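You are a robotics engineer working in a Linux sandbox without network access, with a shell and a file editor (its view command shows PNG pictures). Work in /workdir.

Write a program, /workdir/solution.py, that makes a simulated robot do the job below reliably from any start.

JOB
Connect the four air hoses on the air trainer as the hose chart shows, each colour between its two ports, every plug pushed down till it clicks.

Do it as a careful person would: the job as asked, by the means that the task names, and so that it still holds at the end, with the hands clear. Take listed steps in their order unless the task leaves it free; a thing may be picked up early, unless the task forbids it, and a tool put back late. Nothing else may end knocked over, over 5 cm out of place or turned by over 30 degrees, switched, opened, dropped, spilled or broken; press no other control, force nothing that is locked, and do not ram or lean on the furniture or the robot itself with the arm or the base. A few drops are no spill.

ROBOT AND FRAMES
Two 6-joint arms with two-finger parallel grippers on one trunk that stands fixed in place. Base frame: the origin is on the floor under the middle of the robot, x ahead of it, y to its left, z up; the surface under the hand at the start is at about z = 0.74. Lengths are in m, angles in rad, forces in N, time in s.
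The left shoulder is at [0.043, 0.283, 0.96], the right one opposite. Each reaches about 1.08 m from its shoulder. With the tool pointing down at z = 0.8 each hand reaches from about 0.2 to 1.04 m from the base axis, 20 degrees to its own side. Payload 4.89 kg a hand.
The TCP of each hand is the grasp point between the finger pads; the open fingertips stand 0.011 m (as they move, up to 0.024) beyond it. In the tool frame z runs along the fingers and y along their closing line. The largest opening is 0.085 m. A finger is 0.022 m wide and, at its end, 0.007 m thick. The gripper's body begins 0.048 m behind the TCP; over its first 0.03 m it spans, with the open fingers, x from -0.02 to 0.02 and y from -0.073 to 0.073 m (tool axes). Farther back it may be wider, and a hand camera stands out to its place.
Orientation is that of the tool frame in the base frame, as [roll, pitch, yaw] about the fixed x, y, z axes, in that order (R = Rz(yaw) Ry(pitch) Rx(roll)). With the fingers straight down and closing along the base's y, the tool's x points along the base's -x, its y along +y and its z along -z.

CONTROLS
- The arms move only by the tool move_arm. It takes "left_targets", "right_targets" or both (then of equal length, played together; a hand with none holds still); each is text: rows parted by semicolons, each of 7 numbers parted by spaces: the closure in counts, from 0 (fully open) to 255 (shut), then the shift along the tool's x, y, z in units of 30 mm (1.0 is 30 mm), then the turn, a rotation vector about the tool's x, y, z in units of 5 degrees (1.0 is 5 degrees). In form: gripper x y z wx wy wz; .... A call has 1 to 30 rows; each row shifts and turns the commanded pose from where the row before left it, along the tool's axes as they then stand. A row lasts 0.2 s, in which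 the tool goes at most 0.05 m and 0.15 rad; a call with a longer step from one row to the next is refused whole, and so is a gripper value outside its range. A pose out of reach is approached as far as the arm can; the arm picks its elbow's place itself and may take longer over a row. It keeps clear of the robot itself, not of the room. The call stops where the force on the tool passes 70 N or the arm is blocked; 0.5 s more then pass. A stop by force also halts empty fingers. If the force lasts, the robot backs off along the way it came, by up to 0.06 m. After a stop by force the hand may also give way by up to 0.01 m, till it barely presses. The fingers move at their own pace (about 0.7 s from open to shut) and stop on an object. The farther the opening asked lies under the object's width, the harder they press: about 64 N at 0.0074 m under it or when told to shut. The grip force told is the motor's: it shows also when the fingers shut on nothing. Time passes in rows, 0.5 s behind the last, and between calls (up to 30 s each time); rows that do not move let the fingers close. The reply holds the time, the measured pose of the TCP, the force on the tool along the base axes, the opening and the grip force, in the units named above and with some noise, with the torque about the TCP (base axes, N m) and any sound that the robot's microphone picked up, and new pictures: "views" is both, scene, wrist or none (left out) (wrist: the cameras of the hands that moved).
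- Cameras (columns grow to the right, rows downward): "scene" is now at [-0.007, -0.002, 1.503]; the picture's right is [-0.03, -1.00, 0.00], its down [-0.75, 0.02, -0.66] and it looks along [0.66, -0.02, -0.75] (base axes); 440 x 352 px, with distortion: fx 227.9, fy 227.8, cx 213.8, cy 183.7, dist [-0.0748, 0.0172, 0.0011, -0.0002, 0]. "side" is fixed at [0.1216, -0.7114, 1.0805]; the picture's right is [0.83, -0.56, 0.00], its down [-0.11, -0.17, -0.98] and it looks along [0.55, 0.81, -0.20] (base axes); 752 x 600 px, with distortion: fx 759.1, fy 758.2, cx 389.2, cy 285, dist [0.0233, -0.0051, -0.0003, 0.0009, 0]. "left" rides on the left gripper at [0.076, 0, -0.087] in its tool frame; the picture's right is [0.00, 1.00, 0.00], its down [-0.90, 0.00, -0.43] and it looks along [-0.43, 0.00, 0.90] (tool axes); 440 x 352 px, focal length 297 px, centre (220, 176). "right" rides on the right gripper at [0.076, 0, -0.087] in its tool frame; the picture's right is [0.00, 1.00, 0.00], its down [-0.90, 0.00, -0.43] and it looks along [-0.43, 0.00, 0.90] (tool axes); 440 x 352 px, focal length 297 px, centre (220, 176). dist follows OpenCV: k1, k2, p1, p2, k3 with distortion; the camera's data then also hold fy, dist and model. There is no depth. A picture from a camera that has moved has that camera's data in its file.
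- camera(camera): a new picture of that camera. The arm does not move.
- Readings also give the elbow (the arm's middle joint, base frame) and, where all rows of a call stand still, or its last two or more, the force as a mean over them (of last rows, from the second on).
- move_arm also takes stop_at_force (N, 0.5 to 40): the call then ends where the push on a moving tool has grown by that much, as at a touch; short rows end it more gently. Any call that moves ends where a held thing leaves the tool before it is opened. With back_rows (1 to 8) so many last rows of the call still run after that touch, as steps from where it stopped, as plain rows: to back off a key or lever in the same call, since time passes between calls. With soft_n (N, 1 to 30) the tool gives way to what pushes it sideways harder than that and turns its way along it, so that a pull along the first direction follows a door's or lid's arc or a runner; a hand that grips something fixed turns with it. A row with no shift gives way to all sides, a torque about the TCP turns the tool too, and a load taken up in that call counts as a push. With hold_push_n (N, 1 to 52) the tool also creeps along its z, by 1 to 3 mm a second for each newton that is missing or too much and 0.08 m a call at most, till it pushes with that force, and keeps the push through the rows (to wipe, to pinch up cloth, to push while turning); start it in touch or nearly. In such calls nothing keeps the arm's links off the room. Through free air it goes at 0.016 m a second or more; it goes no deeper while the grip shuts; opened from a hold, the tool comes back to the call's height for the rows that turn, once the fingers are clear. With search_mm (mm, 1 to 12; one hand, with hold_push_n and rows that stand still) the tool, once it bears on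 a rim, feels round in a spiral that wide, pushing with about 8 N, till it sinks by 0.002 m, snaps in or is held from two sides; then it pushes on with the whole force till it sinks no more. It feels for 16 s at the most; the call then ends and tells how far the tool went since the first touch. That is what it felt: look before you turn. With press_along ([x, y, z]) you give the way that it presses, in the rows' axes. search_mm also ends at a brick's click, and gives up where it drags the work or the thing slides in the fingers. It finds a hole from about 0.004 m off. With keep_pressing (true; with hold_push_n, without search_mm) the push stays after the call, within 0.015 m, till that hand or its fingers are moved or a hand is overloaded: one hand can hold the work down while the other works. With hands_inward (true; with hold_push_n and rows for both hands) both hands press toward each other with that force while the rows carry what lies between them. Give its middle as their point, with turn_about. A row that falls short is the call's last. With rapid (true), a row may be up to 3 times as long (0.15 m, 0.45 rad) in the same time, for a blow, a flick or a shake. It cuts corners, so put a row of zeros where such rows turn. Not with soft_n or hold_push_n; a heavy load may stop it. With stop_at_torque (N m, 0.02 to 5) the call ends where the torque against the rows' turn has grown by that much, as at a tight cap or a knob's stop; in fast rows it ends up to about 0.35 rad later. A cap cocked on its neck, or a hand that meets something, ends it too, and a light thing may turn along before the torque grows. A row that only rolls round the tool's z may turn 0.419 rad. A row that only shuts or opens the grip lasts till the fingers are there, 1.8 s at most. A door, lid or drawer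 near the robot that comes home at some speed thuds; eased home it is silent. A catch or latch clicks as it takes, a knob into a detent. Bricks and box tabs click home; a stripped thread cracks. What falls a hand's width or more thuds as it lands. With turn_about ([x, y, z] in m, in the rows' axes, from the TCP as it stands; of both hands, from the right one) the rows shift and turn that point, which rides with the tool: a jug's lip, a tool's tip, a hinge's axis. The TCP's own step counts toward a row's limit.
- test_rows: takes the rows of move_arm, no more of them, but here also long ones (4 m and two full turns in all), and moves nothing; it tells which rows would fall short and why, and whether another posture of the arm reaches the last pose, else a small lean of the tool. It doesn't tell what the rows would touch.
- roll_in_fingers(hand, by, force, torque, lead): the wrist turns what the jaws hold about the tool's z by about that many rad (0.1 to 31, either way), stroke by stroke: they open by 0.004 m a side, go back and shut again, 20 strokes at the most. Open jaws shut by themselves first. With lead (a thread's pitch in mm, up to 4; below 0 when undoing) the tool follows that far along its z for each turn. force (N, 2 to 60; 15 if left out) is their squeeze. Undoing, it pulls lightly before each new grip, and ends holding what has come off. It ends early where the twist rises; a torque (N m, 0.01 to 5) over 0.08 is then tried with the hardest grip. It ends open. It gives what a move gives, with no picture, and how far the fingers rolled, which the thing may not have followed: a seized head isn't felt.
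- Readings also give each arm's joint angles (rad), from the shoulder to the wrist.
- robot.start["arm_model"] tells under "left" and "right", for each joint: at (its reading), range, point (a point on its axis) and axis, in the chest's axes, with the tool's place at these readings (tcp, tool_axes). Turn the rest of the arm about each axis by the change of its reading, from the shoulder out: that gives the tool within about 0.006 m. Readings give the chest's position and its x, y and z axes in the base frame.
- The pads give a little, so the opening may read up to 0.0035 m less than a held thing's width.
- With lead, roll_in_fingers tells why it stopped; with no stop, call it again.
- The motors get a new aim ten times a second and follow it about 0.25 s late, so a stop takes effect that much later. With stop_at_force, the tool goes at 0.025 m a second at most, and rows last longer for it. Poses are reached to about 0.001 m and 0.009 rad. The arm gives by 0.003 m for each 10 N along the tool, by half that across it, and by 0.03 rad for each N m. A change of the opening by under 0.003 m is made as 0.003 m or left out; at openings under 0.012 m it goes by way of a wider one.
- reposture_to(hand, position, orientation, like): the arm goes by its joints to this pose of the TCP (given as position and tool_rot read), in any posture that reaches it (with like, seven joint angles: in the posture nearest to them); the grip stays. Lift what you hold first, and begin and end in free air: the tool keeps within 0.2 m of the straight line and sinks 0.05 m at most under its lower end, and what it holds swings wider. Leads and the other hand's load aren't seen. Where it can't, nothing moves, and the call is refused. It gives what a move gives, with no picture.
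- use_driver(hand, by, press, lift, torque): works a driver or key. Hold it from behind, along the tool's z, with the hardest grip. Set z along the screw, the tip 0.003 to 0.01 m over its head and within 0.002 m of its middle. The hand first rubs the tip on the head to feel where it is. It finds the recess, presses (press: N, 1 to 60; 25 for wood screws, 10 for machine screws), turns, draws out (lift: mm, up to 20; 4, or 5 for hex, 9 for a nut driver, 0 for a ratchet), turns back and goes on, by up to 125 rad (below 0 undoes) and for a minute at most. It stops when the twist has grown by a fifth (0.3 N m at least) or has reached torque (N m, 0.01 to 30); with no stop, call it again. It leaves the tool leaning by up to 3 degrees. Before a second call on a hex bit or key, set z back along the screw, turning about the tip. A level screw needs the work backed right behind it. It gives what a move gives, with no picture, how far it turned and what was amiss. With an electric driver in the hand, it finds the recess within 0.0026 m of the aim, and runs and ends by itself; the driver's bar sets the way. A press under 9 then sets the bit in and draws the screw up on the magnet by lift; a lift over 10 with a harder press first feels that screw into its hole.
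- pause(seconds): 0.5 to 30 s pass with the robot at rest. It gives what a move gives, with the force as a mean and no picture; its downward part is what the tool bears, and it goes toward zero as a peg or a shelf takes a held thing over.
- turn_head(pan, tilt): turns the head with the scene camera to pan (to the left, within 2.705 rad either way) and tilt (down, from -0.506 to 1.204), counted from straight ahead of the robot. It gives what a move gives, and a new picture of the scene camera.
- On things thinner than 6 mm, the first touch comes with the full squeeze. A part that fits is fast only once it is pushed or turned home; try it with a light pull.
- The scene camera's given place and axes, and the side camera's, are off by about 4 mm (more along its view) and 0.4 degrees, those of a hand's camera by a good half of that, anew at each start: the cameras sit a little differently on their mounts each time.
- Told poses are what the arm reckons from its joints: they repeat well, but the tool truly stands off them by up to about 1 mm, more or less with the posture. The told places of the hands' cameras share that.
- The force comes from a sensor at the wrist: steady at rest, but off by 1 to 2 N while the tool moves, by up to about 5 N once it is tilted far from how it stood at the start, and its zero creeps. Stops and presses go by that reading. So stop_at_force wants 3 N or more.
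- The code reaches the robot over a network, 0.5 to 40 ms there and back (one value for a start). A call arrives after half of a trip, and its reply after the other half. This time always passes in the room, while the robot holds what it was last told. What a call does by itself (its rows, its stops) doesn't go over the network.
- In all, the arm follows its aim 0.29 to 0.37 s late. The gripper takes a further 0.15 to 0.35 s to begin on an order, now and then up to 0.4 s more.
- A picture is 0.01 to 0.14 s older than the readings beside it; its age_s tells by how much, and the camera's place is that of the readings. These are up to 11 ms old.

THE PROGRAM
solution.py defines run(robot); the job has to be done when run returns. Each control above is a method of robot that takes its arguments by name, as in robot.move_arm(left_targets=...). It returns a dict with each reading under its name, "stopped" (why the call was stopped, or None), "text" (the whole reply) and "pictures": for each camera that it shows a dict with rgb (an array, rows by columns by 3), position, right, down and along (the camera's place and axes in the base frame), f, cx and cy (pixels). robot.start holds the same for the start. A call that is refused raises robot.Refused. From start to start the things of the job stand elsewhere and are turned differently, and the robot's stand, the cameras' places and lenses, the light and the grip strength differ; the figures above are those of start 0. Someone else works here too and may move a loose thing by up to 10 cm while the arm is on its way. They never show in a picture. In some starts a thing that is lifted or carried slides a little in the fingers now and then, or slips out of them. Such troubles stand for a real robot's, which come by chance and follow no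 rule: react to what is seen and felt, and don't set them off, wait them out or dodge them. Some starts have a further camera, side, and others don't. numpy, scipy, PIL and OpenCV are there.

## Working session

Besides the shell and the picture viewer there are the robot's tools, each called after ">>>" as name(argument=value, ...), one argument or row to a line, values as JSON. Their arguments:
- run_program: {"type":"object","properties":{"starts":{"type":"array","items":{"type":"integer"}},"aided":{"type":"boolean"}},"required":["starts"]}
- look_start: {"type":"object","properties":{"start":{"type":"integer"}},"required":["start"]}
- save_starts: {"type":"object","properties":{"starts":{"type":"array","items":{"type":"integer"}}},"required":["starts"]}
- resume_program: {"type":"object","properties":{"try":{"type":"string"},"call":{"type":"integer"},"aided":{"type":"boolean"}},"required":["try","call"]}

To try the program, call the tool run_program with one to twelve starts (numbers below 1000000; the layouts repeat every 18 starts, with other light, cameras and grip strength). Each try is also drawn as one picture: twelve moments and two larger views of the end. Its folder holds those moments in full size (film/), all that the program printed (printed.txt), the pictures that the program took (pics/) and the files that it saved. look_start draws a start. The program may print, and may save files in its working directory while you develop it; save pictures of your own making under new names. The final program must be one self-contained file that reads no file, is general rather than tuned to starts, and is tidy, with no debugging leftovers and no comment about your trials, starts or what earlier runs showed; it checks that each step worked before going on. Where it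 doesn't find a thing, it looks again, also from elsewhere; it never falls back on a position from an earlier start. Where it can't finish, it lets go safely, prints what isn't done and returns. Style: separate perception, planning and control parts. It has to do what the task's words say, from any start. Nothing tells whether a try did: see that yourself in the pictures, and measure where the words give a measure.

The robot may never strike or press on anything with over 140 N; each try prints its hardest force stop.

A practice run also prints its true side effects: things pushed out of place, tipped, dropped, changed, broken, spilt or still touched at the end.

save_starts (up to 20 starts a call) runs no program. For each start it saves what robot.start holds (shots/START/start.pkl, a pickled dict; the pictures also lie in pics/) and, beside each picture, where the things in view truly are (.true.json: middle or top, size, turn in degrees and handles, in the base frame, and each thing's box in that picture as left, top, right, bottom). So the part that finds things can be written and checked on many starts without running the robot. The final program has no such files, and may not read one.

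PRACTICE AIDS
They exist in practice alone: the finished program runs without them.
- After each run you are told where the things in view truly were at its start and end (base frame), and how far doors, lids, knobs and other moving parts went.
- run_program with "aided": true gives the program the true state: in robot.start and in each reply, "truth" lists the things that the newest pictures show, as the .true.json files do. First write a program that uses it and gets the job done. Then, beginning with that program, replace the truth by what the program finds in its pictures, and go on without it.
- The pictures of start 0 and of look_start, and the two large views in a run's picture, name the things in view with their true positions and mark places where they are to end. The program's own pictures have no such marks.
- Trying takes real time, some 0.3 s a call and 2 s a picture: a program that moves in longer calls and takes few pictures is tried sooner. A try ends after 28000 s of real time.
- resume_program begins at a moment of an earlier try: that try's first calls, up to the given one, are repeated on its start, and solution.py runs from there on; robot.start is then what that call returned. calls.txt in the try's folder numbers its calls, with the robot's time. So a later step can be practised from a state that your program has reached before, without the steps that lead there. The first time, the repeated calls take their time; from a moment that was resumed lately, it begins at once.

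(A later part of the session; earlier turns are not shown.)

```bash
cd /workdir/dev; ls; wc -l parts/*; cat b.sh; cat parts/p1_model.py parts/p2_board.py
```

```text
b.sh
base.py
cal0.pkl
cal10.pkl
cal11.pkl
cal16.pkl
cal4.pkl
cal5.pkl
dbg.py
e1.py
e2.py
e3.py
e4.py
e5.py
e6.py
e7.py
m.py
off.py
parts
parts_v12
pr.sh
t1.py
t10.py
t11.py
t12.py
t13.py
t14.py
t15.py
t16.py
t17.py
t18.py
t19.py
t2.py
t20.py
t21.py
t22.py
t23.py
t24.py
t25.py
t26.py
t27.py
t28.py
t29.py
t3.py
t30.py
t4.py
t5.py
t6.py
t7.py
t8.py
t9.py
util.py
  241 parts/p1_model.py
  203 parts/p2_board.py
  324 parts/p3_plug.py
  180 parts/p5_arm.py
  183 parts/p6_plan.py
  137 parts/p7_rig.py
  368 parts/p8_job.py
 1636 total
#!/bin/sh
cd /workdir/dev; cat parts/p*.py dbg.py > ../solution.py; python3 -m py_compile ../solution.py
"""Connect the four air hoses of the air trainer as its hose chart shows.

Each plug is picked up with the hand leaning along it, tipped upright, measured in the fingers
with the hand's camera and pushed into its port till it clicks.

Unless said otherwise, places are in the trainer's frame: the origin is on the table under the
middle of its plate, x points to the chart, y to the left and z up. Lengths are in m.
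"""
import itertools
from dataclasses import dataclass

import cv2
import numpy as np
from scipy.optimize import least_squares
from scipy.spatial import cKDTree
from scipy.spatial.transform import Rotation

# ======================================================================================
# Geometry, and the shapes of the things and of the hand
# ======================================================================================

UP = np.array([0.0, 0.0, 1.0])
HANDS = ("left", "right")
SIDE = {"left": 1, "right": -1}
OTHER = {"left": "right", "right": "left"}
COLOURS = ("blue", "yellow", "red", "green")

ROUGH_TABLE_HEIGHT = 0.74
PLATE_TOP = 0.008
PORT_HEIGHT = 0.040
PORTS = {name: np.array([x, y, PORT_HEIGHT]) for name, (x, y) in {
    "SUPPLY": (-0.035, 0.185), "P": (-0.04, 0.02), "A": (-0.04, -0.025), "B": (-0.04, -0.07),
    "IN": (0.04, 0.115), "OUT": (0.04, 0.045), "REAR": (0.04, -0.03), "FRONT": (0.04, -0.14),
}.items()}

# Boxes as (lowest corner, highest corner).
TRAINER = {
    "plate": ((-0.073, -0.22, 0), (0.075, 0.22, PLATE_TOP)),
    "valve": ((-0.067, -0.125, 0), (-0.022, 0.043, PORT_HEIGHT)),
    "solenoid": ((-0.06, -0.166, 0), (-0.03, -0.125, 0.037)),
    "supply": ((-0.064, 0.161, 0), (-0.017, 0.209, PORT_HEIGHT)),
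    "regulator": ((0.013, 0.025, 0), (0.058, 0.135, PORT_HEIGHT)),
    "gauge": ((0.025, 0.065, 0), (0.055, 0.095, 0.05)),
    "rear cap": ((0.013, -0.047, 0), (0.058, -0.013, PORT_HEIGHT)),
    "front cap": ((0.013, -0.157, 0), (0.058, -0.123, PORT_HEIGHT)),
    "barrel": ((0.026, -0.123, 0), (0.054, -0.047, 0.038)),
    "rod": ((0.032, -0.212, 0), (0.048, -0.157, 0.032)),
}
# The wall behind the table and the next work place on it, which the arms keep out of.
KEEP_OUT = (
    ((0.30, -2.0, 0), (2.0, 2.0, 2.0)),
    ((-0.24, 0.44, 0), (0.30, 2.0, 0.13)),
    ((-0.30, 0.56, 0), (0.30, 2.0, 0.35)),
    ((0.07, 0.39, 0), (0.30, 2.0, 0.28)),
)
WORK_AREA = ((-0.55, -0.47), (0.10, 0.44))

# The chart leans back behind the trainer; its diagram is a plan of the trainer to scale.
CHART_FOOT = np.array([0.0825, 0.0, 0.0])
CHART_SLOPE = np.array([np.sin(np.pi / 6), 0.0, np.cos(np.pi / 6)])
CHART_NORMAL = np.array([-CHART_SLOPE[2], 0.0, CHART_SLOPE[0]])
CHART_HALF_WIDTH, CHART_HEIGHT = 0.21, 0.265
DIAGRAM_MIDDLE, DIAGRAM_SCALE = 0.1995, 0.885
CHART_COLOURED = (((0.047, 0.121), (0.147, 0.194)), ((0.152, 0.246), (-0.135, 0.177)))

STEM_LENGTH, STEM_RADIUS = 0.011, 0.003
HEX_LENGTH, BODY_LENGTH = 0.022, 0.028
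PLUG_RADIUS, PLUG_HALF_FLATS, NECK_RADIUS = 0.00866, 0.0075, 0.0045
HOSE_LENGTH, HOSE_RADIUS = 0.27, 0.002

FULL_OPENING = 0.085
FINGER_HALF_WIDTH, FINGER_THICKNESS, PAD_LENGTH = 0.011, 0.007, 0.0375
CAMERA_PLACE = np.array([0.076, 0.0, -0.087])
CAMERA_LOOK = np.array([-0.43, 0.0, 0.903])

FINGER_SETBACK = 0.003     # from a held plug's shoulder back to the fingertips
PAD_CONTACT = 0.016        # and back to the middle of where the pads touch it
CATCH_HEIGHT = 0.0045      # from a port up to the shoulder of a plug that has yet to click
HOVER = 0.028              # from a port up to the shoulder, where the held plug is measured
LANDING_DISTANCE = 0.24    # from a port to where the other plug of its hose is laid down
RESTING_DISTANCE = 0.19    # and to where a held plug is laid down to be taken anew
HARDEST_PUSH = 52.0        # N
HARDEST_TUG = 12.0         # N, on a hose that is carried
LEAST_IN_VIEW = 0.00012    # m^2 of a plug that a picture must show to count
# The hoses are connected from left to right, the hand on the right and the slack on the left.
FIRST_HEADING, SECOND_HEADING = np.radians(80), np.radians(60)   # of the fingers at a port
LANDING_HEADING, RESTING_HEADING = np.radians(165), np.radians(205)   # from a port to a plug laid down
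# Where the stem feels for a port, as (along the fingers, across them). A hand's camera tells
# least about how far from it the plug is, and the hose tends to tip the stem toward the hand.
SEARCH_PATTERN = 0.001 * np.array([(0.8, 0), (3, 0), (-1.4, 0), (5.2, 0), (1.5, 1.8), (1.5, -1.8),
                                   (7.4, 0), (-3.6, 0), (9.6, 0), (-5.8, 0)])


def unit(vector):
    vector = np.asarray(vector, float)
    return vector / np.maximum(np.linalg.norm(vector, axis=-1, keepdims=True), 1e-12)


def level(angle):
    """The horizontal unit vector at this angle from x."""
    return np.array([np.cos(angle), np.sin(angle), 0.0])


def wrap(angle):
    return (angle + np.pi) % (2 * np.pi) - np.pi


def turn(rotation_vector):
    return Rotation.from_rotvec(rotation_vector).as_matrix()


def rotation_vector(matrix):
    return Rotation.from_matrix(matrix).as_rotvec()


def make_pose(position, axes):
    pose = np.eye(4)
    pose[:3, :3], pose[:3, 3] = axes, position
    return pose


def axes_from(z_axis, rough_x):
    z_axis = unit(z_axis)
    y_axis = unit(np.cross(z_axis, rough_x))
    return np.column_stack([np.cross(y_axis, z_axis), y_axis, z_axis])


def apply(pose, points):
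    return np.asarray(points) @ pose[:3, :3].T + pose[:3, 3]


def shifted(pose, shift):
    return make_pose(pose[:3, 3] + shift, pose[:3, :3])


def box_corners(low, high):
    return np.array(list(itertools.product(*zip(low, high))))


def box_distance(points, boxes):
    """Signed distance from each point to the nearest of the boxes."""
    nearest = np.full(points.shape[:-1], np.inf)
    for low, high in boxes:
        excess = np.maximum(np.subtract(low, points), np.subtract(points, high))
        outside = np.linalg.norm(np.maximum(excess, 0), axis=-1)
        nearest = np.minimum(nearest, outside + np.minimum(excess.max(axis=-1), 0))
    return nearest


def chart_distance(points):
    excess = np.stack([(points - CHART_FOOT) @ CHART_NORMAL,
                       np.abs(points[..., 1]) - CHART_HALF_WIDTH,
                       points[..., 2] - CHART_HEIGHT], axis=-1)
    return excess.max(axis=-1)


def support_height(points):
    """Height of the table or the trainer under each point."""
    height = np.zeros(points.shape[:-1])
    for low, high in TRAINER.values():
        over = ((points[..., :2] >= low[:2]) & (points[..., :2] <= high[:2])).all(axis=-1)
        height = np.where(over, np.maximum(height, high[2]), height)
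    return height


def in_work_area(points):
    return ((points[..., :2] > WORK_AREA[0]) & (points[..., :2] < WORK_AREA[1])).all(axis=-1)


def fingertip_reach(opening):
    """How far the fingertips stand beyond the TCP; they swing on a link as they close."""
    return np.sqrt(0.05715 ** 2 - (opening / 2 - 0.0049) ** 2) - 0.0328


def finger_solids(opening):
    """Corner points, in the tool frame, of convex solids that make up both fingers."""
    tip, inner = fingertip_reach(opening), opening / 2
    pad = [(inner, tip), (inner + FINGER_THICKNESS, tip),
           (inner, tip - PAD_LENGTH), (inner + 0.013, tip - PAD_LENGTH)]
    links = [(inner, tip - PAD_LENGTH), (inner + 0.022, tip - PAD_LENGTH),
             (inner + 0.042, tip - 0.066), (0.075, -0.07), (0.004, -0.07)]
    return [np.array([(x, side * y, z) for y, z in outline for x in (-half_width, half_width)])
            for side in (-1, 1)
            for outline, half_width in ((pad, FINGER_HALF_WIDTH), (links, 0.017))]


@dataclass
class Plug:
    """A plug, by the middle of the face that its stem stands on and the way the stem points."""
    colour: str
    shoulder: np.ndarray
    axis: np.ndarray
    corner: np.ndarray = None   # from the axis to one edge of the hexagon
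    match: float = 0.0          # how well its outline fits the pictures, 0 to 1

    def __post_init__(self):
        rough = np.cross(self.axis, UP + [0.01, 0.02, 0]) if self.corner is None else self.corner
        self.corner = axes_from(self.axis, rough)[:, 0]

    def along(self, distance):
        """The point(s) on the axis this far ahead of the shoulder."""
        return self.shoulder + np.multiply.outer(distance, self.axis)

    @property
    def middle(self):
        return self.along(-BODY_LENGTH / 2)

    @property
    def slant(self):
        """How far it is from level or from standing on its stem, whichever is nearer (a sine)."""
        return self.axis[2] if self.axis[2] > -0.707 else np.hypot(*self.axis[:2])

    @property
    def port(self):
        """The name of the port that it stands in, or None."""
        near = [name for name, port in PORTS.items() if np.linalg.norm(self.along(0.004) - port) < 0.009]
        return near[0] if near and self.axis[2] < -0.85 else None

    def slid(self, distance):
        return Plug(self.colour, self.along(distance), self.axis, self.corner)

    def rings(self, *sections):
        """The corners of hexagons around the axis, each given as (distance ahead, radius)."""
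        angles = np.arange(6) * np.pi / 3
        spokes = (np.outer(np.cos(angles), self.corner)
                  + np.outer(np.sin(angles), np.cross(self.axis, self.corner)))
        return np.vstack([self.along(distance) + radius * spokes for distance, radius in sections])

    def body(self):
        return self.rings((0, PLUG_RADIUS), (-HEX_LENGTH, PLUG_RADIUS), (-BODY_LENGTH, NECK_RADIUS))

    def moved(self, pose):
        axes = pose[:3, :3]
        return Plug(self.colour, apply(pose, self.shoulder), axes @ self.axis, axes @ self.corner,
                    self.match)


class Setback(Exception):
    """A step did not work; the job goes on from a new look."""


# ======================================================================================
# Perception
# ======================================================================================

def ramp(value, zero_at, one_at):
    return np.clip((value - zero_at) / (one_at - zero_at), 0, 1)


def told_camera_pose(data):
    return make_pose(data["position"], np.column_stack([data["right"], data["down"], data["along"]]))


class Picture:
    """A picture with its camera's pose and, for a hand camera, the hand's pose and opening."""

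    def __init__(self, data, pose, tool=None, opening=None):
        self.pose, self.tool, self.opening = pose, tool, opening
        self.focal = np.array([data["f"], data.get("fy", data["f"])])
        self.centre = np.array([data["cx"], data["cy"]]) - 0.5
        rgb = np.ascontiguousarray(data["rgb"])
        if data.get("dist") is not None:
            lens = np.array([[self.focal[0], 0, self.centre[0]],
                             [0, self.focal[1], self.centre[1]], [0, 0, 1]])
            rgb = cv2.undistort(rgb, lens, np.asarray(data["dist"], float))
        self.rgb = cv2.GaussianBlur(rgb.astype(np.float32), (0, 0), 0.6)
        self.log = np.log(self.rgb + 6)
        self.free = np.ones(rgb.shape[:2], np.float32)
        if tool is not None:
            self.hide([apply(tool, solid) for solid in finger_solids(opening)], 3)

    @property
    def position(self):
        return self.pose[:3, 3]

    def project(self, points):
        local = (np.asarray(points) - self.position) @ self.pose[:3, :3]
        return local[..., :2] / np.maximum(local[..., 2:], 1e-3) * self.focal + self.centre

    def rays(self, pixels):
        flat = (np.asarray(pixels, float) - self.centre) / self.focal
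        return unit(np.concatenate([flat, np.ones_like(flat[..., :1])], axis=-1) @ self.pose[:3, :3].T)

    def scale_at(self, points):
        """Pixels to the metre at these points."""
        return self.focal[0] / np.maximum((points - self.position) @ self.pose[:3, 2], 1e-3)

    def sample(self, image, points):
        """The image's values where a 2-d array of points shows in it; 0 outside."""
        pixels = self.project(points).astype(np.float32)
        return cv2.remap(image, pixels[..., 0], pixels[..., 1], cv2.INTER_LINEAR)

    def shows(self, point):
        return self.sample(self.free, np.reshape(point, (1, 1, 3)))[0, 0] > 0.5

    def cover(self, solids, margin=0):
        """Mask of the pixels that these convex solids cover."""
        mask = np.zeros(self.free.shape, np.uint8)
        for corners in solids:
            pixels = np.round(np.clip(self.project(corners), -4000, 4000)).astype(np.int32)
            cv2.fillConvexPoly(mask, cv2.convexHull(pixels), 1)
        size = 2 * margin + 1
        return cv2.dilate(mask, cv2.getStructuringElement(cv2.MORPH_ELLIPSE, (size, size))) > 0

    def hide(self, solids, margin):
        self.free[self.cover(solids, margin)] = 0


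# ---- the trainer and its chart ----

def plane_grid(xs, ys, z):
    return np.stack([*np.meshgrid(xs, ys, indexing="ij"), np.full((len(xs), len(ys)), z)], axis=-1)


def trainer_features(log):
    """Brightness, blueness and greenness, weighted to count about alike."""
    red, green, blue = np.moveaxis(log, -1, 0)
    return np.dstack([0.5 * green, blue - red, 3 * (green - (red + blue) / 2)]).astype(np.float32)


def trainer_template(picture, middle, yaw, step):
    """How the trainer would look at this place, on the plane of its ports."""
    paints = {"plate": (170, 150, 130), "valve": (60, 85, 110), "supply": (135, 105, 55),
              "barrel": (170, 165, 165), "gauge": (190, 170, 160), "rod": (130, 115, 100)}
    half = np.round(np.array([0.14, 0.26]) / step).astype(int)
    canvas = np.full((*(2 * half + 1), 3), (78, 95, 78), np.float32)
    axes = turn(yaw * UP)
    camera = picture.position - middle
    chart = CHART_FOOT + [(s * CHART_SLOPE[0], y, s * CHART_SLOPE[2])
                          for s in (0, 0.3) for y in (-CHART_HALF_WIDTH, CHART_HALF_WIDTH)]
    solids = [(chart, (205, 190, 175))]
    solids += [(box_corners(*box), paints.get(name, (55, 52, 52))) for name, box in TRAINER.items()]
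    for corners, paint in solids:
        corners = (corners - PORT_HEIGHT * UP) @ axes.T
        flat = camera + (corners - camera) * (camera[2] / (camera[2] - corners[:, 2:]))
        pixels = np.round(flat[:, :2] / step + half).astype(np.int32)[:, ::-1]
        cv2.fillConvexPoly(canvas, cv2.convexHull(np.ascontiguousarray(pixels)), paint)
    return trainer_features(np.log(cv2.GaussianBlur(canvas, (0, 0), 0.8))), half


def find_trainer(picture, around, reach, height):
    """The trainer's rough pose in the picture's frame, and how well it matches (up to 1).

    It is sought within reach of the point around, on a table of the given height.
    """
    step, top = 0.004, height + PORT_HEIGHT
    xs = around[0] + np.arange(-reach - 0.14, reach + 0.14, step)
    ys = around[1] + np.arange(-reach - 0.26, reach + 0.26, step)
    grid = plane_grid(xs, ys, top)
    plan = trainer_features(picture.sample(picture.log, grid))
    seen = picture.sample(picture.free, grid) > 0.99
    if not seen.any():
        return None, 0.0
    plan[~seen] = np.median(plan[seen], axis=0)
    best_pose, best_match = None, 0.0
    for yaw in np.radians(np.arange(-40, 41, 2)):
        template, half = trainer_template(picture, np.array([*around[:2], top]), yaw, step)
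        _, match, _, (column, row) = cv2.minMaxLoc(
            cv2.matchTemplate(plan, template, cv2.TM_CCOEFF_NORMED))
        if match > best_match:
            place = [xs[row + half[0]], ys[column + half[1]], height]
            best_pose, best_match = make_pose(place, turn(yaw * UP)), match
    return best_pose, best_match


def find_port(picture, name, reach):
    """Where the port's brass ring shows, as a point at port height within reach of its place."""
    step, port = 0.0004, PORTS[name]
    sight = unit(port - picture.position)
    if picture.scale_at(port) * -sight[2] < 450:
        return None

    def window(half_width):
        offsets = np.arange(-round(half_width / step), round(half_width / step) + 1) * step
        return plane_grid(offsets, offsets, 0)

    radius = np.linalg.norm(window(0.0116), axis=-1)
    template = (radius > 0.0048) if name == "SUPPLY" else (radius > 0.0063) & (radius < 0.0095)
    template = cv2.GaussianBlur(template.astype(np.float32), (0, 0), 2)
    grid = window(0.0116 + reach) + port
    brass = picture.sample(picture.log[..., 0] - picture.log[..., 2], grid)
    score = cv2.matchTemplate(brass, template, cv2.TM_CCOEFF_NORMED)
    _, best, _, (column, row) = cv2.minMaxLoc(score)
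    if best < 0.6 or not (0 < row < len(score) - 1 and 0 < column < len(score) - 1):
        return None
    peak = [(line[0] - line[2]) / (2 * (line[0] - 2 * line[1] + line[2]) - 1e-9)
            for line in (score[row - 1:row + 2, column], score[row, column - 1:column + 2])]
    found = port + step * np.append(np.add((row, column), peak) - (len(score) - 1) / 2, 0)
    return found if picture.sample(picture.free, window(0.01) + found).min() > 0.5 else None


def calibrate(shots, frame):
    """Fit the trainer's pose and the camera's mount to the ports seen in one hand's shots.

    A shot is (camera data, tool pose in the base frame, opening). Gives the trainer's pose as
    this arm reckons it, the mount, and how many sightings agree with them.
    """
    def unpack(values):
        return frame @ make_pose(values[:3], turn(values[3] * UP)), make_pose(values[4:7], turn(values[7:]))

    def misses(values):
        trainer, mount = unpack(values)
        errors = [np.zeros((0, 2))]
        for data, picture, ports, pixels in sightings:
            picture.pose = np.linalg.inv(trainer) @ told_camera_pose(data) @ mount
            errors.append(picture.project(ports) - pixels)
        return np.vstack(errors)

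    def residuals(values):
        mount_spread = np.array([0.0015, 0.0015, 0.003, 0.004, 0.004, 0.004])
        return np.concatenate([misses(values).ravel() / 0.25, values[4:] / mount_spread])

    values = np.zeros(10)
    for reach in (0.02, 0.008, 0.004):
        trainer, mount = unpack(values)
        from_base = np.linalg.inv(trainer)
        sightings = []
        for data, tool, opening in shots:
            picture = Picture(data, from_base @ told_camera_pose(data) @ mount, from_base @ tool, opening)
            found = {name: find_port(picture, name, reach) for name in PORTS}
            names = [name for name in PORTS if found[name] is not None]
            if names:
                sightings.append((data, picture, np.array([PORTS[name] for name in names]),
                                  picture.project([found[name] for name in names])))
        values = least_squares(residuals, values, loss="soft_l1", f_scale=1.5, x_scale=0.003).x
    return *unpack(values), int((np.linalg.norm(misses(values), axis=1) < 1.5).sum())


def read_chart(picture):
    """For each colour, the two ports whose dots have it on the chart; None if it isn't clear."""
    offsets = np.arange(-0.008, 0.0081, 0.001)
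    patch = np.multiply.outer(offsets, CHART_SLOPE)[:, None] + np.multiply.outer(offsets, [0, 1, 0])
    wiring = {colour: [] for colour in COLOURS}
    for name, (x, y, _) in PORTS.items():
        dot = CHART_FOOT + (DIAGRAM_MIDDLE + DIAGRAM_SCALE * x) * CHART_SLOPE + [0, DIAGRAM_SCALE * y, 0]
        shares = {colour: picture.sample(colour_share(picture.log, colour), dot + patch).mean()
                  for colour in COLOURS}
        runner_up, colour = sorted(shares, key=shares.get)[-2:]
        if shares[colour] < max(0.1, 3 * shares[runner_up]):
            return None
        wiring[colour].append(name)
    return wiring if all(len(ports) == 2 for ports in wiring.values()) else None
```

```bash
cd /workdir/dev; cat parts/p3_plug.py
```

```text
# ---- hoses and plugs ----

def matte_log(rgb):
    """The logarithm of a picture with the lamp's warm gloss taken off."""
    gloss = np.array([1.0, 0.94, 0.88], np.float32)
    return np.log(rgb - gloss * np.maximum(((rgb - 50) / gloss).min(axis=-1, keepdims=True), 0) + 6)


def colour_share(log, colour, strict=False):
    """How surely each pixel has this hose colour, 0 to 1, from the ratios of its channels.

    Where strict, the duller blue of the valve and yellow of brass don't count.
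    """
    red, blue = log[..., 0] - log[..., 1], log[..., 2] - log[..., 1]
    if colour == "red":
        share = ramp(red, 0.3, 0.6) * ramp(red + blue, 0.05, 0.35)
    elif colour == "yellow":
        share = ramp(-blue - 0.25 * strict, 0.6, 1.0) * ramp(red, -0.1, 0.05) * ramp(red, 0.7, 0.55)
    elif colour == "green":
        share = ramp(-red - blue, 0.6, 1.0) * ramp(-red, 0.15, 0.35) * ramp(-blue, 0.15, 0.3)
    else:
        share = np.where(strict, ramp(blue - red, 0.8, 1.0), ramp(blue - red, 0.45, 0.8))
        share = share * ramp(blue, 0.03, 0.18)
    return (share * ramp(log.max(axis=-1), 3.2, 3.5)).astype(np.float32)


def range_to_room(eye, rays):
    """How far each ray goes till it meets the table, the trainer or the chart."""
    inverse = 1 / np.where(np.abs(rays) < 1e-6, 1e-6, rays)
    nearest = np.where(rays[..., 2] < 0, -eye[2] * inverse[..., 2], 2.0)
    for box in TRAINER.values():
        first, second = ((np.asarray(corner) - eye) * inverse for corner in box)
        enter, leave = np.minimum(first, second).max(axis=-1), np.maximum(first, second).min(axis=-1)
        nearest = np.where((enter < leave) & (enter > 0), np.minimum(enter, nearest), nearest)
    to_chart = ((CHART_FOOT - eye) @ CHART_NORMAL) / np.minimum(rays @ CHART_NORMAL, -1e-6)
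    on_chart = (chart_distance(eye + to_chart[..., None] * rays) < 0.001) & (to_chart > 0)
    return np.minimum(np.where(on_chart, np.minimum(to_chart, nearest), nearest), 2.0)


class HosePicture(Picture):
    """A hand camera's picture in the trainer's frame, with the share of each hose colour."""

    def __init__(self, data, pose, tool, opening):
        super().__init__(data, pose, tool, opening)
        height, width = self.free.shape
        pixels = np.stack(np.meshgrid(np.arange(0, width, 2), np.arange(0, height, 2)), axis=-1) + 0.5
        self.range = cv2.resize(range_to_room(self.position, self.rays(pixels)).astype(np.float32),
                                (width, height), interpolation=cv2.INTER_NEAREST)
        valve = self.cover([box_corners(*TRAINER["valve"])], 3)
        brass = self.cover([box_corners(*TRAINER["supply"])]
                           + [box_corners(port - [0.01, 0.01, 0], port + [0.01, 0.01, 0])
                              for port in PORTS.values()], 2)
        strict = {"blue": valve, "yellow": brass}
        matte = matte_log(self.rgb)
        self.shares = np.dstack([colour_share(matte, colour, strict.get(colour, False)) for colour in COLOURS])
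        self.hide([CHART_FOOT + np.array([up * CHART_SLOPE + [0, y, 0] for up in ups for y in ys])
                   for ups, ys in CHART_COLOURED], 1)

    def share(self, colour):
        return np.ascontiguousarray(self.shares[..., COLOURS.index(colour)])

    def sees(self, points, slack=0.003):
        """Which of a 2-d array of points are in view and not behind the fingers or the trainer."""
        offset = points - self.position
        return ((self.sample(self.free, points) > 0.5) & (offset @ self.pose[:3, 2] > 0.03)
                & (np.linalg.norm(offset, axis=-1) < self.sample(self.range, points) + slack))


class Cutout:
    """What one picture shows of a colour around a point, on the plane there that faces it."""

    def __init__(self, picture, colour, centre):
        self.eye, self.colour = picture.position, colour
        self.distance = np.linalg.norm(centre - self.eye)
        self.axes = axes_from(centre - self.eye, picture.pose[:3, 0])
        offsets = np.arange(-0.036, 0.0361, 0.001)
        flat = plane_grid(offsets, offsets, 0)
        points = centre + flat @ self.axes.T
        shares = picture.sample(picture.shares, points)
        self.image = shares[..., COLOURS.index(colour)]
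        others = cv2.dilate(shares.sum(axis=-1) - self.image, np.ones((3, 3), np.uint8))
        self.used = (picture.sees(points, 0.018) & (others < 0.4)
                     & (np.linalg.norm(flat, axis=-1) <= offsets[-1]))
        self.points = flat[self.used][:, :2].astype(np.float32)
        self.pixel = 1 / picture.scale_at(centre)
        self.soften(0)

    def soften(self, blur):
        """Blur both the picture and the outlines that are compared with it."""
        self.edge = 0.55 * np.hypot(blur, max(0.0007, 0.7 * self.pixel))
        image = self.image
        if blur:
            used = self.used.astype(np.float32)
            image = (cv2.GaussianBlur(image * used, (0, 0), blur / 0.001)
                     / np.maximum(cv2.GaussianBlur(used, (0, 0), blur / 0.001), 1e-3))
        self.values = image[self.used]

    def flatten(self, points):
        local = (points - self.eye) @ self.axes
        return (local[:, :2] * (self.distance / local[:, 2:])).astype(np.float32)

    def outside_body(self, plug):
        outline = cv2.convexHull(self.flatten(plug.body()))[:, 0]
        normals = unit(np.roll(outline, -1, axis=0) - outline)[:, ::-1].astype(np.float32) * np.float32([1, -1])
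        return (normals @ self.points.T - (normals * outline).sum(axis=1)[:, None]).max(axis=0)

    def from_axis(self, plug, start, end):
        start, end = self.flatten(plug.along(np.array([start, end])))
        offset, way = self.points - start, end - start
        offset = offset - np.clip(offset @ way / (way @ way + 1e-12), 0, 1)[:, None] * way
        return np.hypot(offset[:, 0], offset[:, 1])

    def compare(self, plug, swell=0.0):
        """The share that the plug and the start of its hose should show, and the share seen."""
        def soft(outside):
            return 0.5 - 0.5 * np.tanh((outside - swell * self.pixel) / (2 * self.edge))

        hose = self.from_axis(plug, -HEX_LENGTH, -BODY_LENGTH - 0.014)
        expected = np.maximum(soft(self.outside_body(plug)),
                              soft(hose - HOSE_RADIUS) - soft(hose + HOSE_RADIUS))
        if self.colour == "yellow":   # the brass stem may or may not pass for yellow
            stem = soft(self.from_axis(plug, 0, STEM_LENGTH - 0.002) - STEM_RADIUS - 0.0005)
            expected = np.maximum(expected, 0.8 * np.minimum(stem, self.values))
        return expected, self.values

    def match(self, plug, swell=0.0):
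        """How well the plug's outline fits, 0 to 1, and the area of it that is in view."""
        expected, seen = self.compare(plug, swell)
        near = self.outside_body(plug) < 0.005
        overlap = np.minimum(expected, seen)[near].sum() / (np.maximum(expected, seen)[near].sum() + 1e-6)
        return overlap, expected[near].sum() * 1e-6


def resting(plug):
    """How far the plug is from lying or standing on what is under it, in units of the usual error."""
    corners = plug.body()
    gap = (corners[:, 2] - support_height(corners)).min()
    return np.array([np.arcsinh(gap / 0.001), np.arcsinh(plug.slant / 0.07)])


def fit_plug(pictures, guess):
    """Move the guess till its outline fits the pictures."""
    cutouts = [Cutout(picture, guess.colour, guess.along(-0.018)) for picture in pictures]
    cutouts = [cutout for cutout in cutouts if len(cutout.points) > 200]
    if not cutouts:
        return Plug(guess.colour, guess.shoulder, guess.axis)

    def varied(values):
        axes = turn(values[3:6] / 0.015)
        middle = guess.middle + values[:3]
        axis = axes @ guess.axis
        return Plug(guess.colour, middle + axis * BODY_LENGTH / 2, axis, axes @ guess.corner)

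    def misfits(values):
        plug, swell = varied(values), values[6] * 1000
        return np.concatenate([np.subtract(*cutout.compare(plug, swell)) * 0.09 / cutout.distance
                               for cutout in cutouts] + [resting(plug), [swell / 0.5]])

    values = np.zeros(7)
    for blur in (0.002, 0.0):
        for cutout in cutouts:
            cutout.soften(blur)
        values = descend(misfits, values, 0.00005)
    plug = varied(values)
    if plug.port:   # the port holds it upright
        plug = Plug(plug.colour, np.append(PORTS[plug.port][:2], plug.shoulder[2]), -UP, plug.corner)
    matches = np.array([cutout.match(plug, values[6] * 1000) for cutout in cutouts])
    in_view = matches[:, 1] > LEAST_IN_VIEW
    plug.match = float(matches[in_view, 0].min()) if in_view.any() else 0.0
    return plug


def descend(misfits, values, step):
    """Damped Gauss-Newton search for the values with the least squared misfits."""
    errors, damping = misfits(values), 1e-3
    for _ in range(12):
        slopes = np.array([misfits(values + change) - errors for change in step * np.eye(len(values))])
        normal = slopes @ slopes.T
        for _ in range(6):
            move = -step * np.linalg.solve(normal + damping * np.eye(len(values)), slopes @ errors)
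            trial = misfits(values + move)
            if trial @ trial < errors @ errors:
                values, errors, damping = values + move, trial, damping / 4
                break
            damping *= 8
        if np.abs(move).max() < step:
            break
    return values


def plug_near(pictures, colour, middle):
    """The plug whose body is at about this point, however it is turned."""
    cutouts = [Cutout(picture, colour, middle) for picture in pictures]
    for cutout in cutouts:
        cutout.soften(0.002)

    def misfit(plug):
        return sum((np.subtract(*cutout.compare(plug)) ** 2).sum() for cutout in cutouts) + 8 * abs(plug.slant)

    axes = [-UP] + [np.cos(dip) * level(heading) - np.sin(dip) * UP
                    for dip in (0, 0.8, -0.6) for heading in np.arange(16) * np.pi / 8]
    guesses = sorted((Plug(colour, middle + 0.013 * axis, axis) for axis in axes), key=misfit)
    reverse = next(guess for guess in guesses if guess.axis @ guesses[0].axis < 0.2)
    fits = [fit_plug(pictures, guess) for guess in (guesses[0], reverse)]
    for cutout in cutouts:
        cutout.soften(0)
    return min(fits, key=misfit)


def find_plugs(pictures, colour, known=()):
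    """The plugs of this colour in the work area, best first, but for the known ones."""
    thick = []
    for picture in pictures:
        radius = 0.0075 * picture.focal[0] / np.median(picture.range)
        disc = cv2.getStructuringElement(cv2.MORPH_ELLIPSE, (2 * round(radius) + 1,) * 2)
        thick.append(cv2.filter2D(picture.share(colour) * picture.free, -1, disc / disc.sum()))
    found = []
    for picture, image in zip(pictures, thick):
        left = np.where(picture.cover([plug.body() for plug in (*known, *found)], 6), 0, image)
        for _ in range(8):
            _, peak, _, pixel = cv2.minMaxLoc(cv2.GaussianBlur(left, (0, 0), 2))
            if peak < 0.55:
                break
            reach = picture.range[pixel[::-1]]
            cv2.circle(left, pixel, round(0.018 * picture.focal[0] / reach), 0, -1)
            points = picture.position + np.outer(reach - np.arange(0.007, 0.16, 0.002), picture.rays(pixel))
            agreement = np.min([np.where(other.sees(points[None]), other.sample(other_image, points[None]), 0.6)[0]
                                for other, other_image in zip(pictures, thick)], axis=0)
            middle = points[np.argmax(agreement - 2 * np.abs(points[:, 2] - support_height(points) - PLUG_HALF_FLATS))]
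            if not in_work_area(middle):
                continue
            plug = plug_near(pictures, colour, middle)
            if plug.match > 0.62 and all(np.linalg.norm(plug.middle - other.middle) > 0.012
                                        for other in (*known, *found)):
                found.append(plug)
                left[picture.cover([plug.body()], 6)] = 0
    return sorted(found, key=lambda plug: -plug.match)


def slide_plug(pictures, plug, reach):
    """The plug, slid along its axis by up to reach till its outline fits the pictures best.

    Gives None where no picture shows enough of it.
    """
    cutouts = [Cutout(picture, plug.colour, plug.along(-0.018)) for picture in pictures]
    cutouts = [cutout for cutout in cutouts if cutout.match(plug)[1] > LEAST_IN_VIEW]
    if not cutouts:
        return None

    def misfit(slide):
        return 8000 * abs(slide) + sum((np.subtract(*cutout.compare(plug.slid(slide))) ** 2).sum()
                                       for cutout in cutouts)

    seen = plug.slid(min(np.arange(-reach, reach, 0.00025), key=misfit))
    seen.match = float(max(cutout.match(seen)[0] for cutout in cutouts))
    return seen


def stem_offset(picture, plug, across):
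    """How far along across the brass stem shows from the plug's axis; None if it isn't plain."""
    offsets = np.arange(-0.012, 0.012, 0.00025)
    points = plug.along(np.arange(0.004, 0.009, 0.0005))[:, None] + np.outer(offsets, across)
    brass = picture.sample(picture.log[..., 0] - picture.log[..., 2], points).mean(axis=0)
    rise = np.convolve(brass, np.repeat([1, -1], 5) / 5, "same")
    contrasts = np.sqrt(np.maximum(rise[10:-30], 0) * np.maximum(-rise[30:-10], 0))   # edges 5 mm apart
    best = np.argmax(contrasts)
    return offsets[20 + best] - 0.000125 if contrasts[best] > 0.2 else None


def fit_held(picture, held):
    """The plug in the fingers, in the tool frame, given about how it lies there; None if unseen.

    The pads centre it where they touch it, but it may slide along them and sit askew.
    """
    between_pads, across = np.array([1, 0, 1]), np.array([0, 1, 0])
    centred = Plug(held.colour, held.shoulder * between_pads, unit(held.axis * between_pads), held.corner)
    seen = slide_plug([picture], centred.moved(picture.tool), 0.012)
    if seen is None or seen.match < 0.3:
        return None
    offset = stem_offset(picture, seen, picture.tool[:3, 1])
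    seen = seen.moved(np.linalg.inv(picture.tool))
    askew = held.axis[1] if offset is None else offset / (PAD_CONTACT + 0.0065)
    return Plug(seen.colour, seen.shoulder + PAD_CONTACT * askew * across, unit(seen.axis + askew * across),
                seen.corner, seen.match)


def clutter_around(pictures, plug):
    """Points near the plug that hoses or other plugs may take up, carved out from the pictures."""
    across = np.arange(-0.045, 0.0451, 0.0015)
    heights = np.arange(max(0.001, plug.middle[2] - 0.03), plug.middle[2] + 0.035, 0.0015)
    points = np.stack([plane_grid(plug.middle[0] + across, plug.middle[1] + across, z).reshape(-1, 3)
                       for z in heights])
    own = [plug.body(), plug.rings((STEM_LENGTH, STEM_RADIUS), (-BODY_LENGTH - 0.008, STEM_RADIUS))]
    filled, views = np.ones((*points.shape[:2], len(COLOURS))), np.zeros(points.shape[:2])
    for picture in pictures:
        shares = picture.shares.copy()
        shares[picture.cover(own, 3), COLOURS.index(plug.colour)] = 0
        seen = picture.sees(points)
        filled = np.where(seen[..., None], np.minimum(filled, picture.sample(shares, points)), filled)
        views += seen
    lying = points[..., 2] < support_height(points) + 2 * HOSE_RADIUS
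    return points[(filled.max(axis=-1) > 0.4) & (views + lying >= 2)]


class TableMap:
    """How far each place on the table is from the trainer and from hoses that stay there."""

    STEP = 0.004

    def __init__(self, pictures, but_colour):
        grid = plane_grid(*(np.arange(low, high, self.STEP) for low, high in zip(*WORK_AREA)), HOSE_RADIUS)
        taken = (support_height(grid) > 0) | (grid[..., 0] > TRAINER["plate"][1][0])
        for picture in pictures:
            shares = np.delete(picture.shares, COLOURS.index(but_colour), axis=-1).max(axis=-1)
            taken |= picture.sees(grid) & (picture.sample(cv2.dilate(shares, np.ones((3, 3))), grid) > 0.5)
        taken[[0, -1]] = taken[:, [0, -1]] = True
        self.distance = cv2.distanceTransform((~taken).astype(np.uint8), cv2.DIST_L2, 5) * self.STEP

    def room_at(self, points):
        cells = np.round((points[..., :2] - WORK_AREA[0]) / self.STEP).astype(int)
        cells = np.clip(cells, 0, np.subtract(self.distance.shape, 1))
        return self.distance[cells[..., 0], cells[..., 1]]
```

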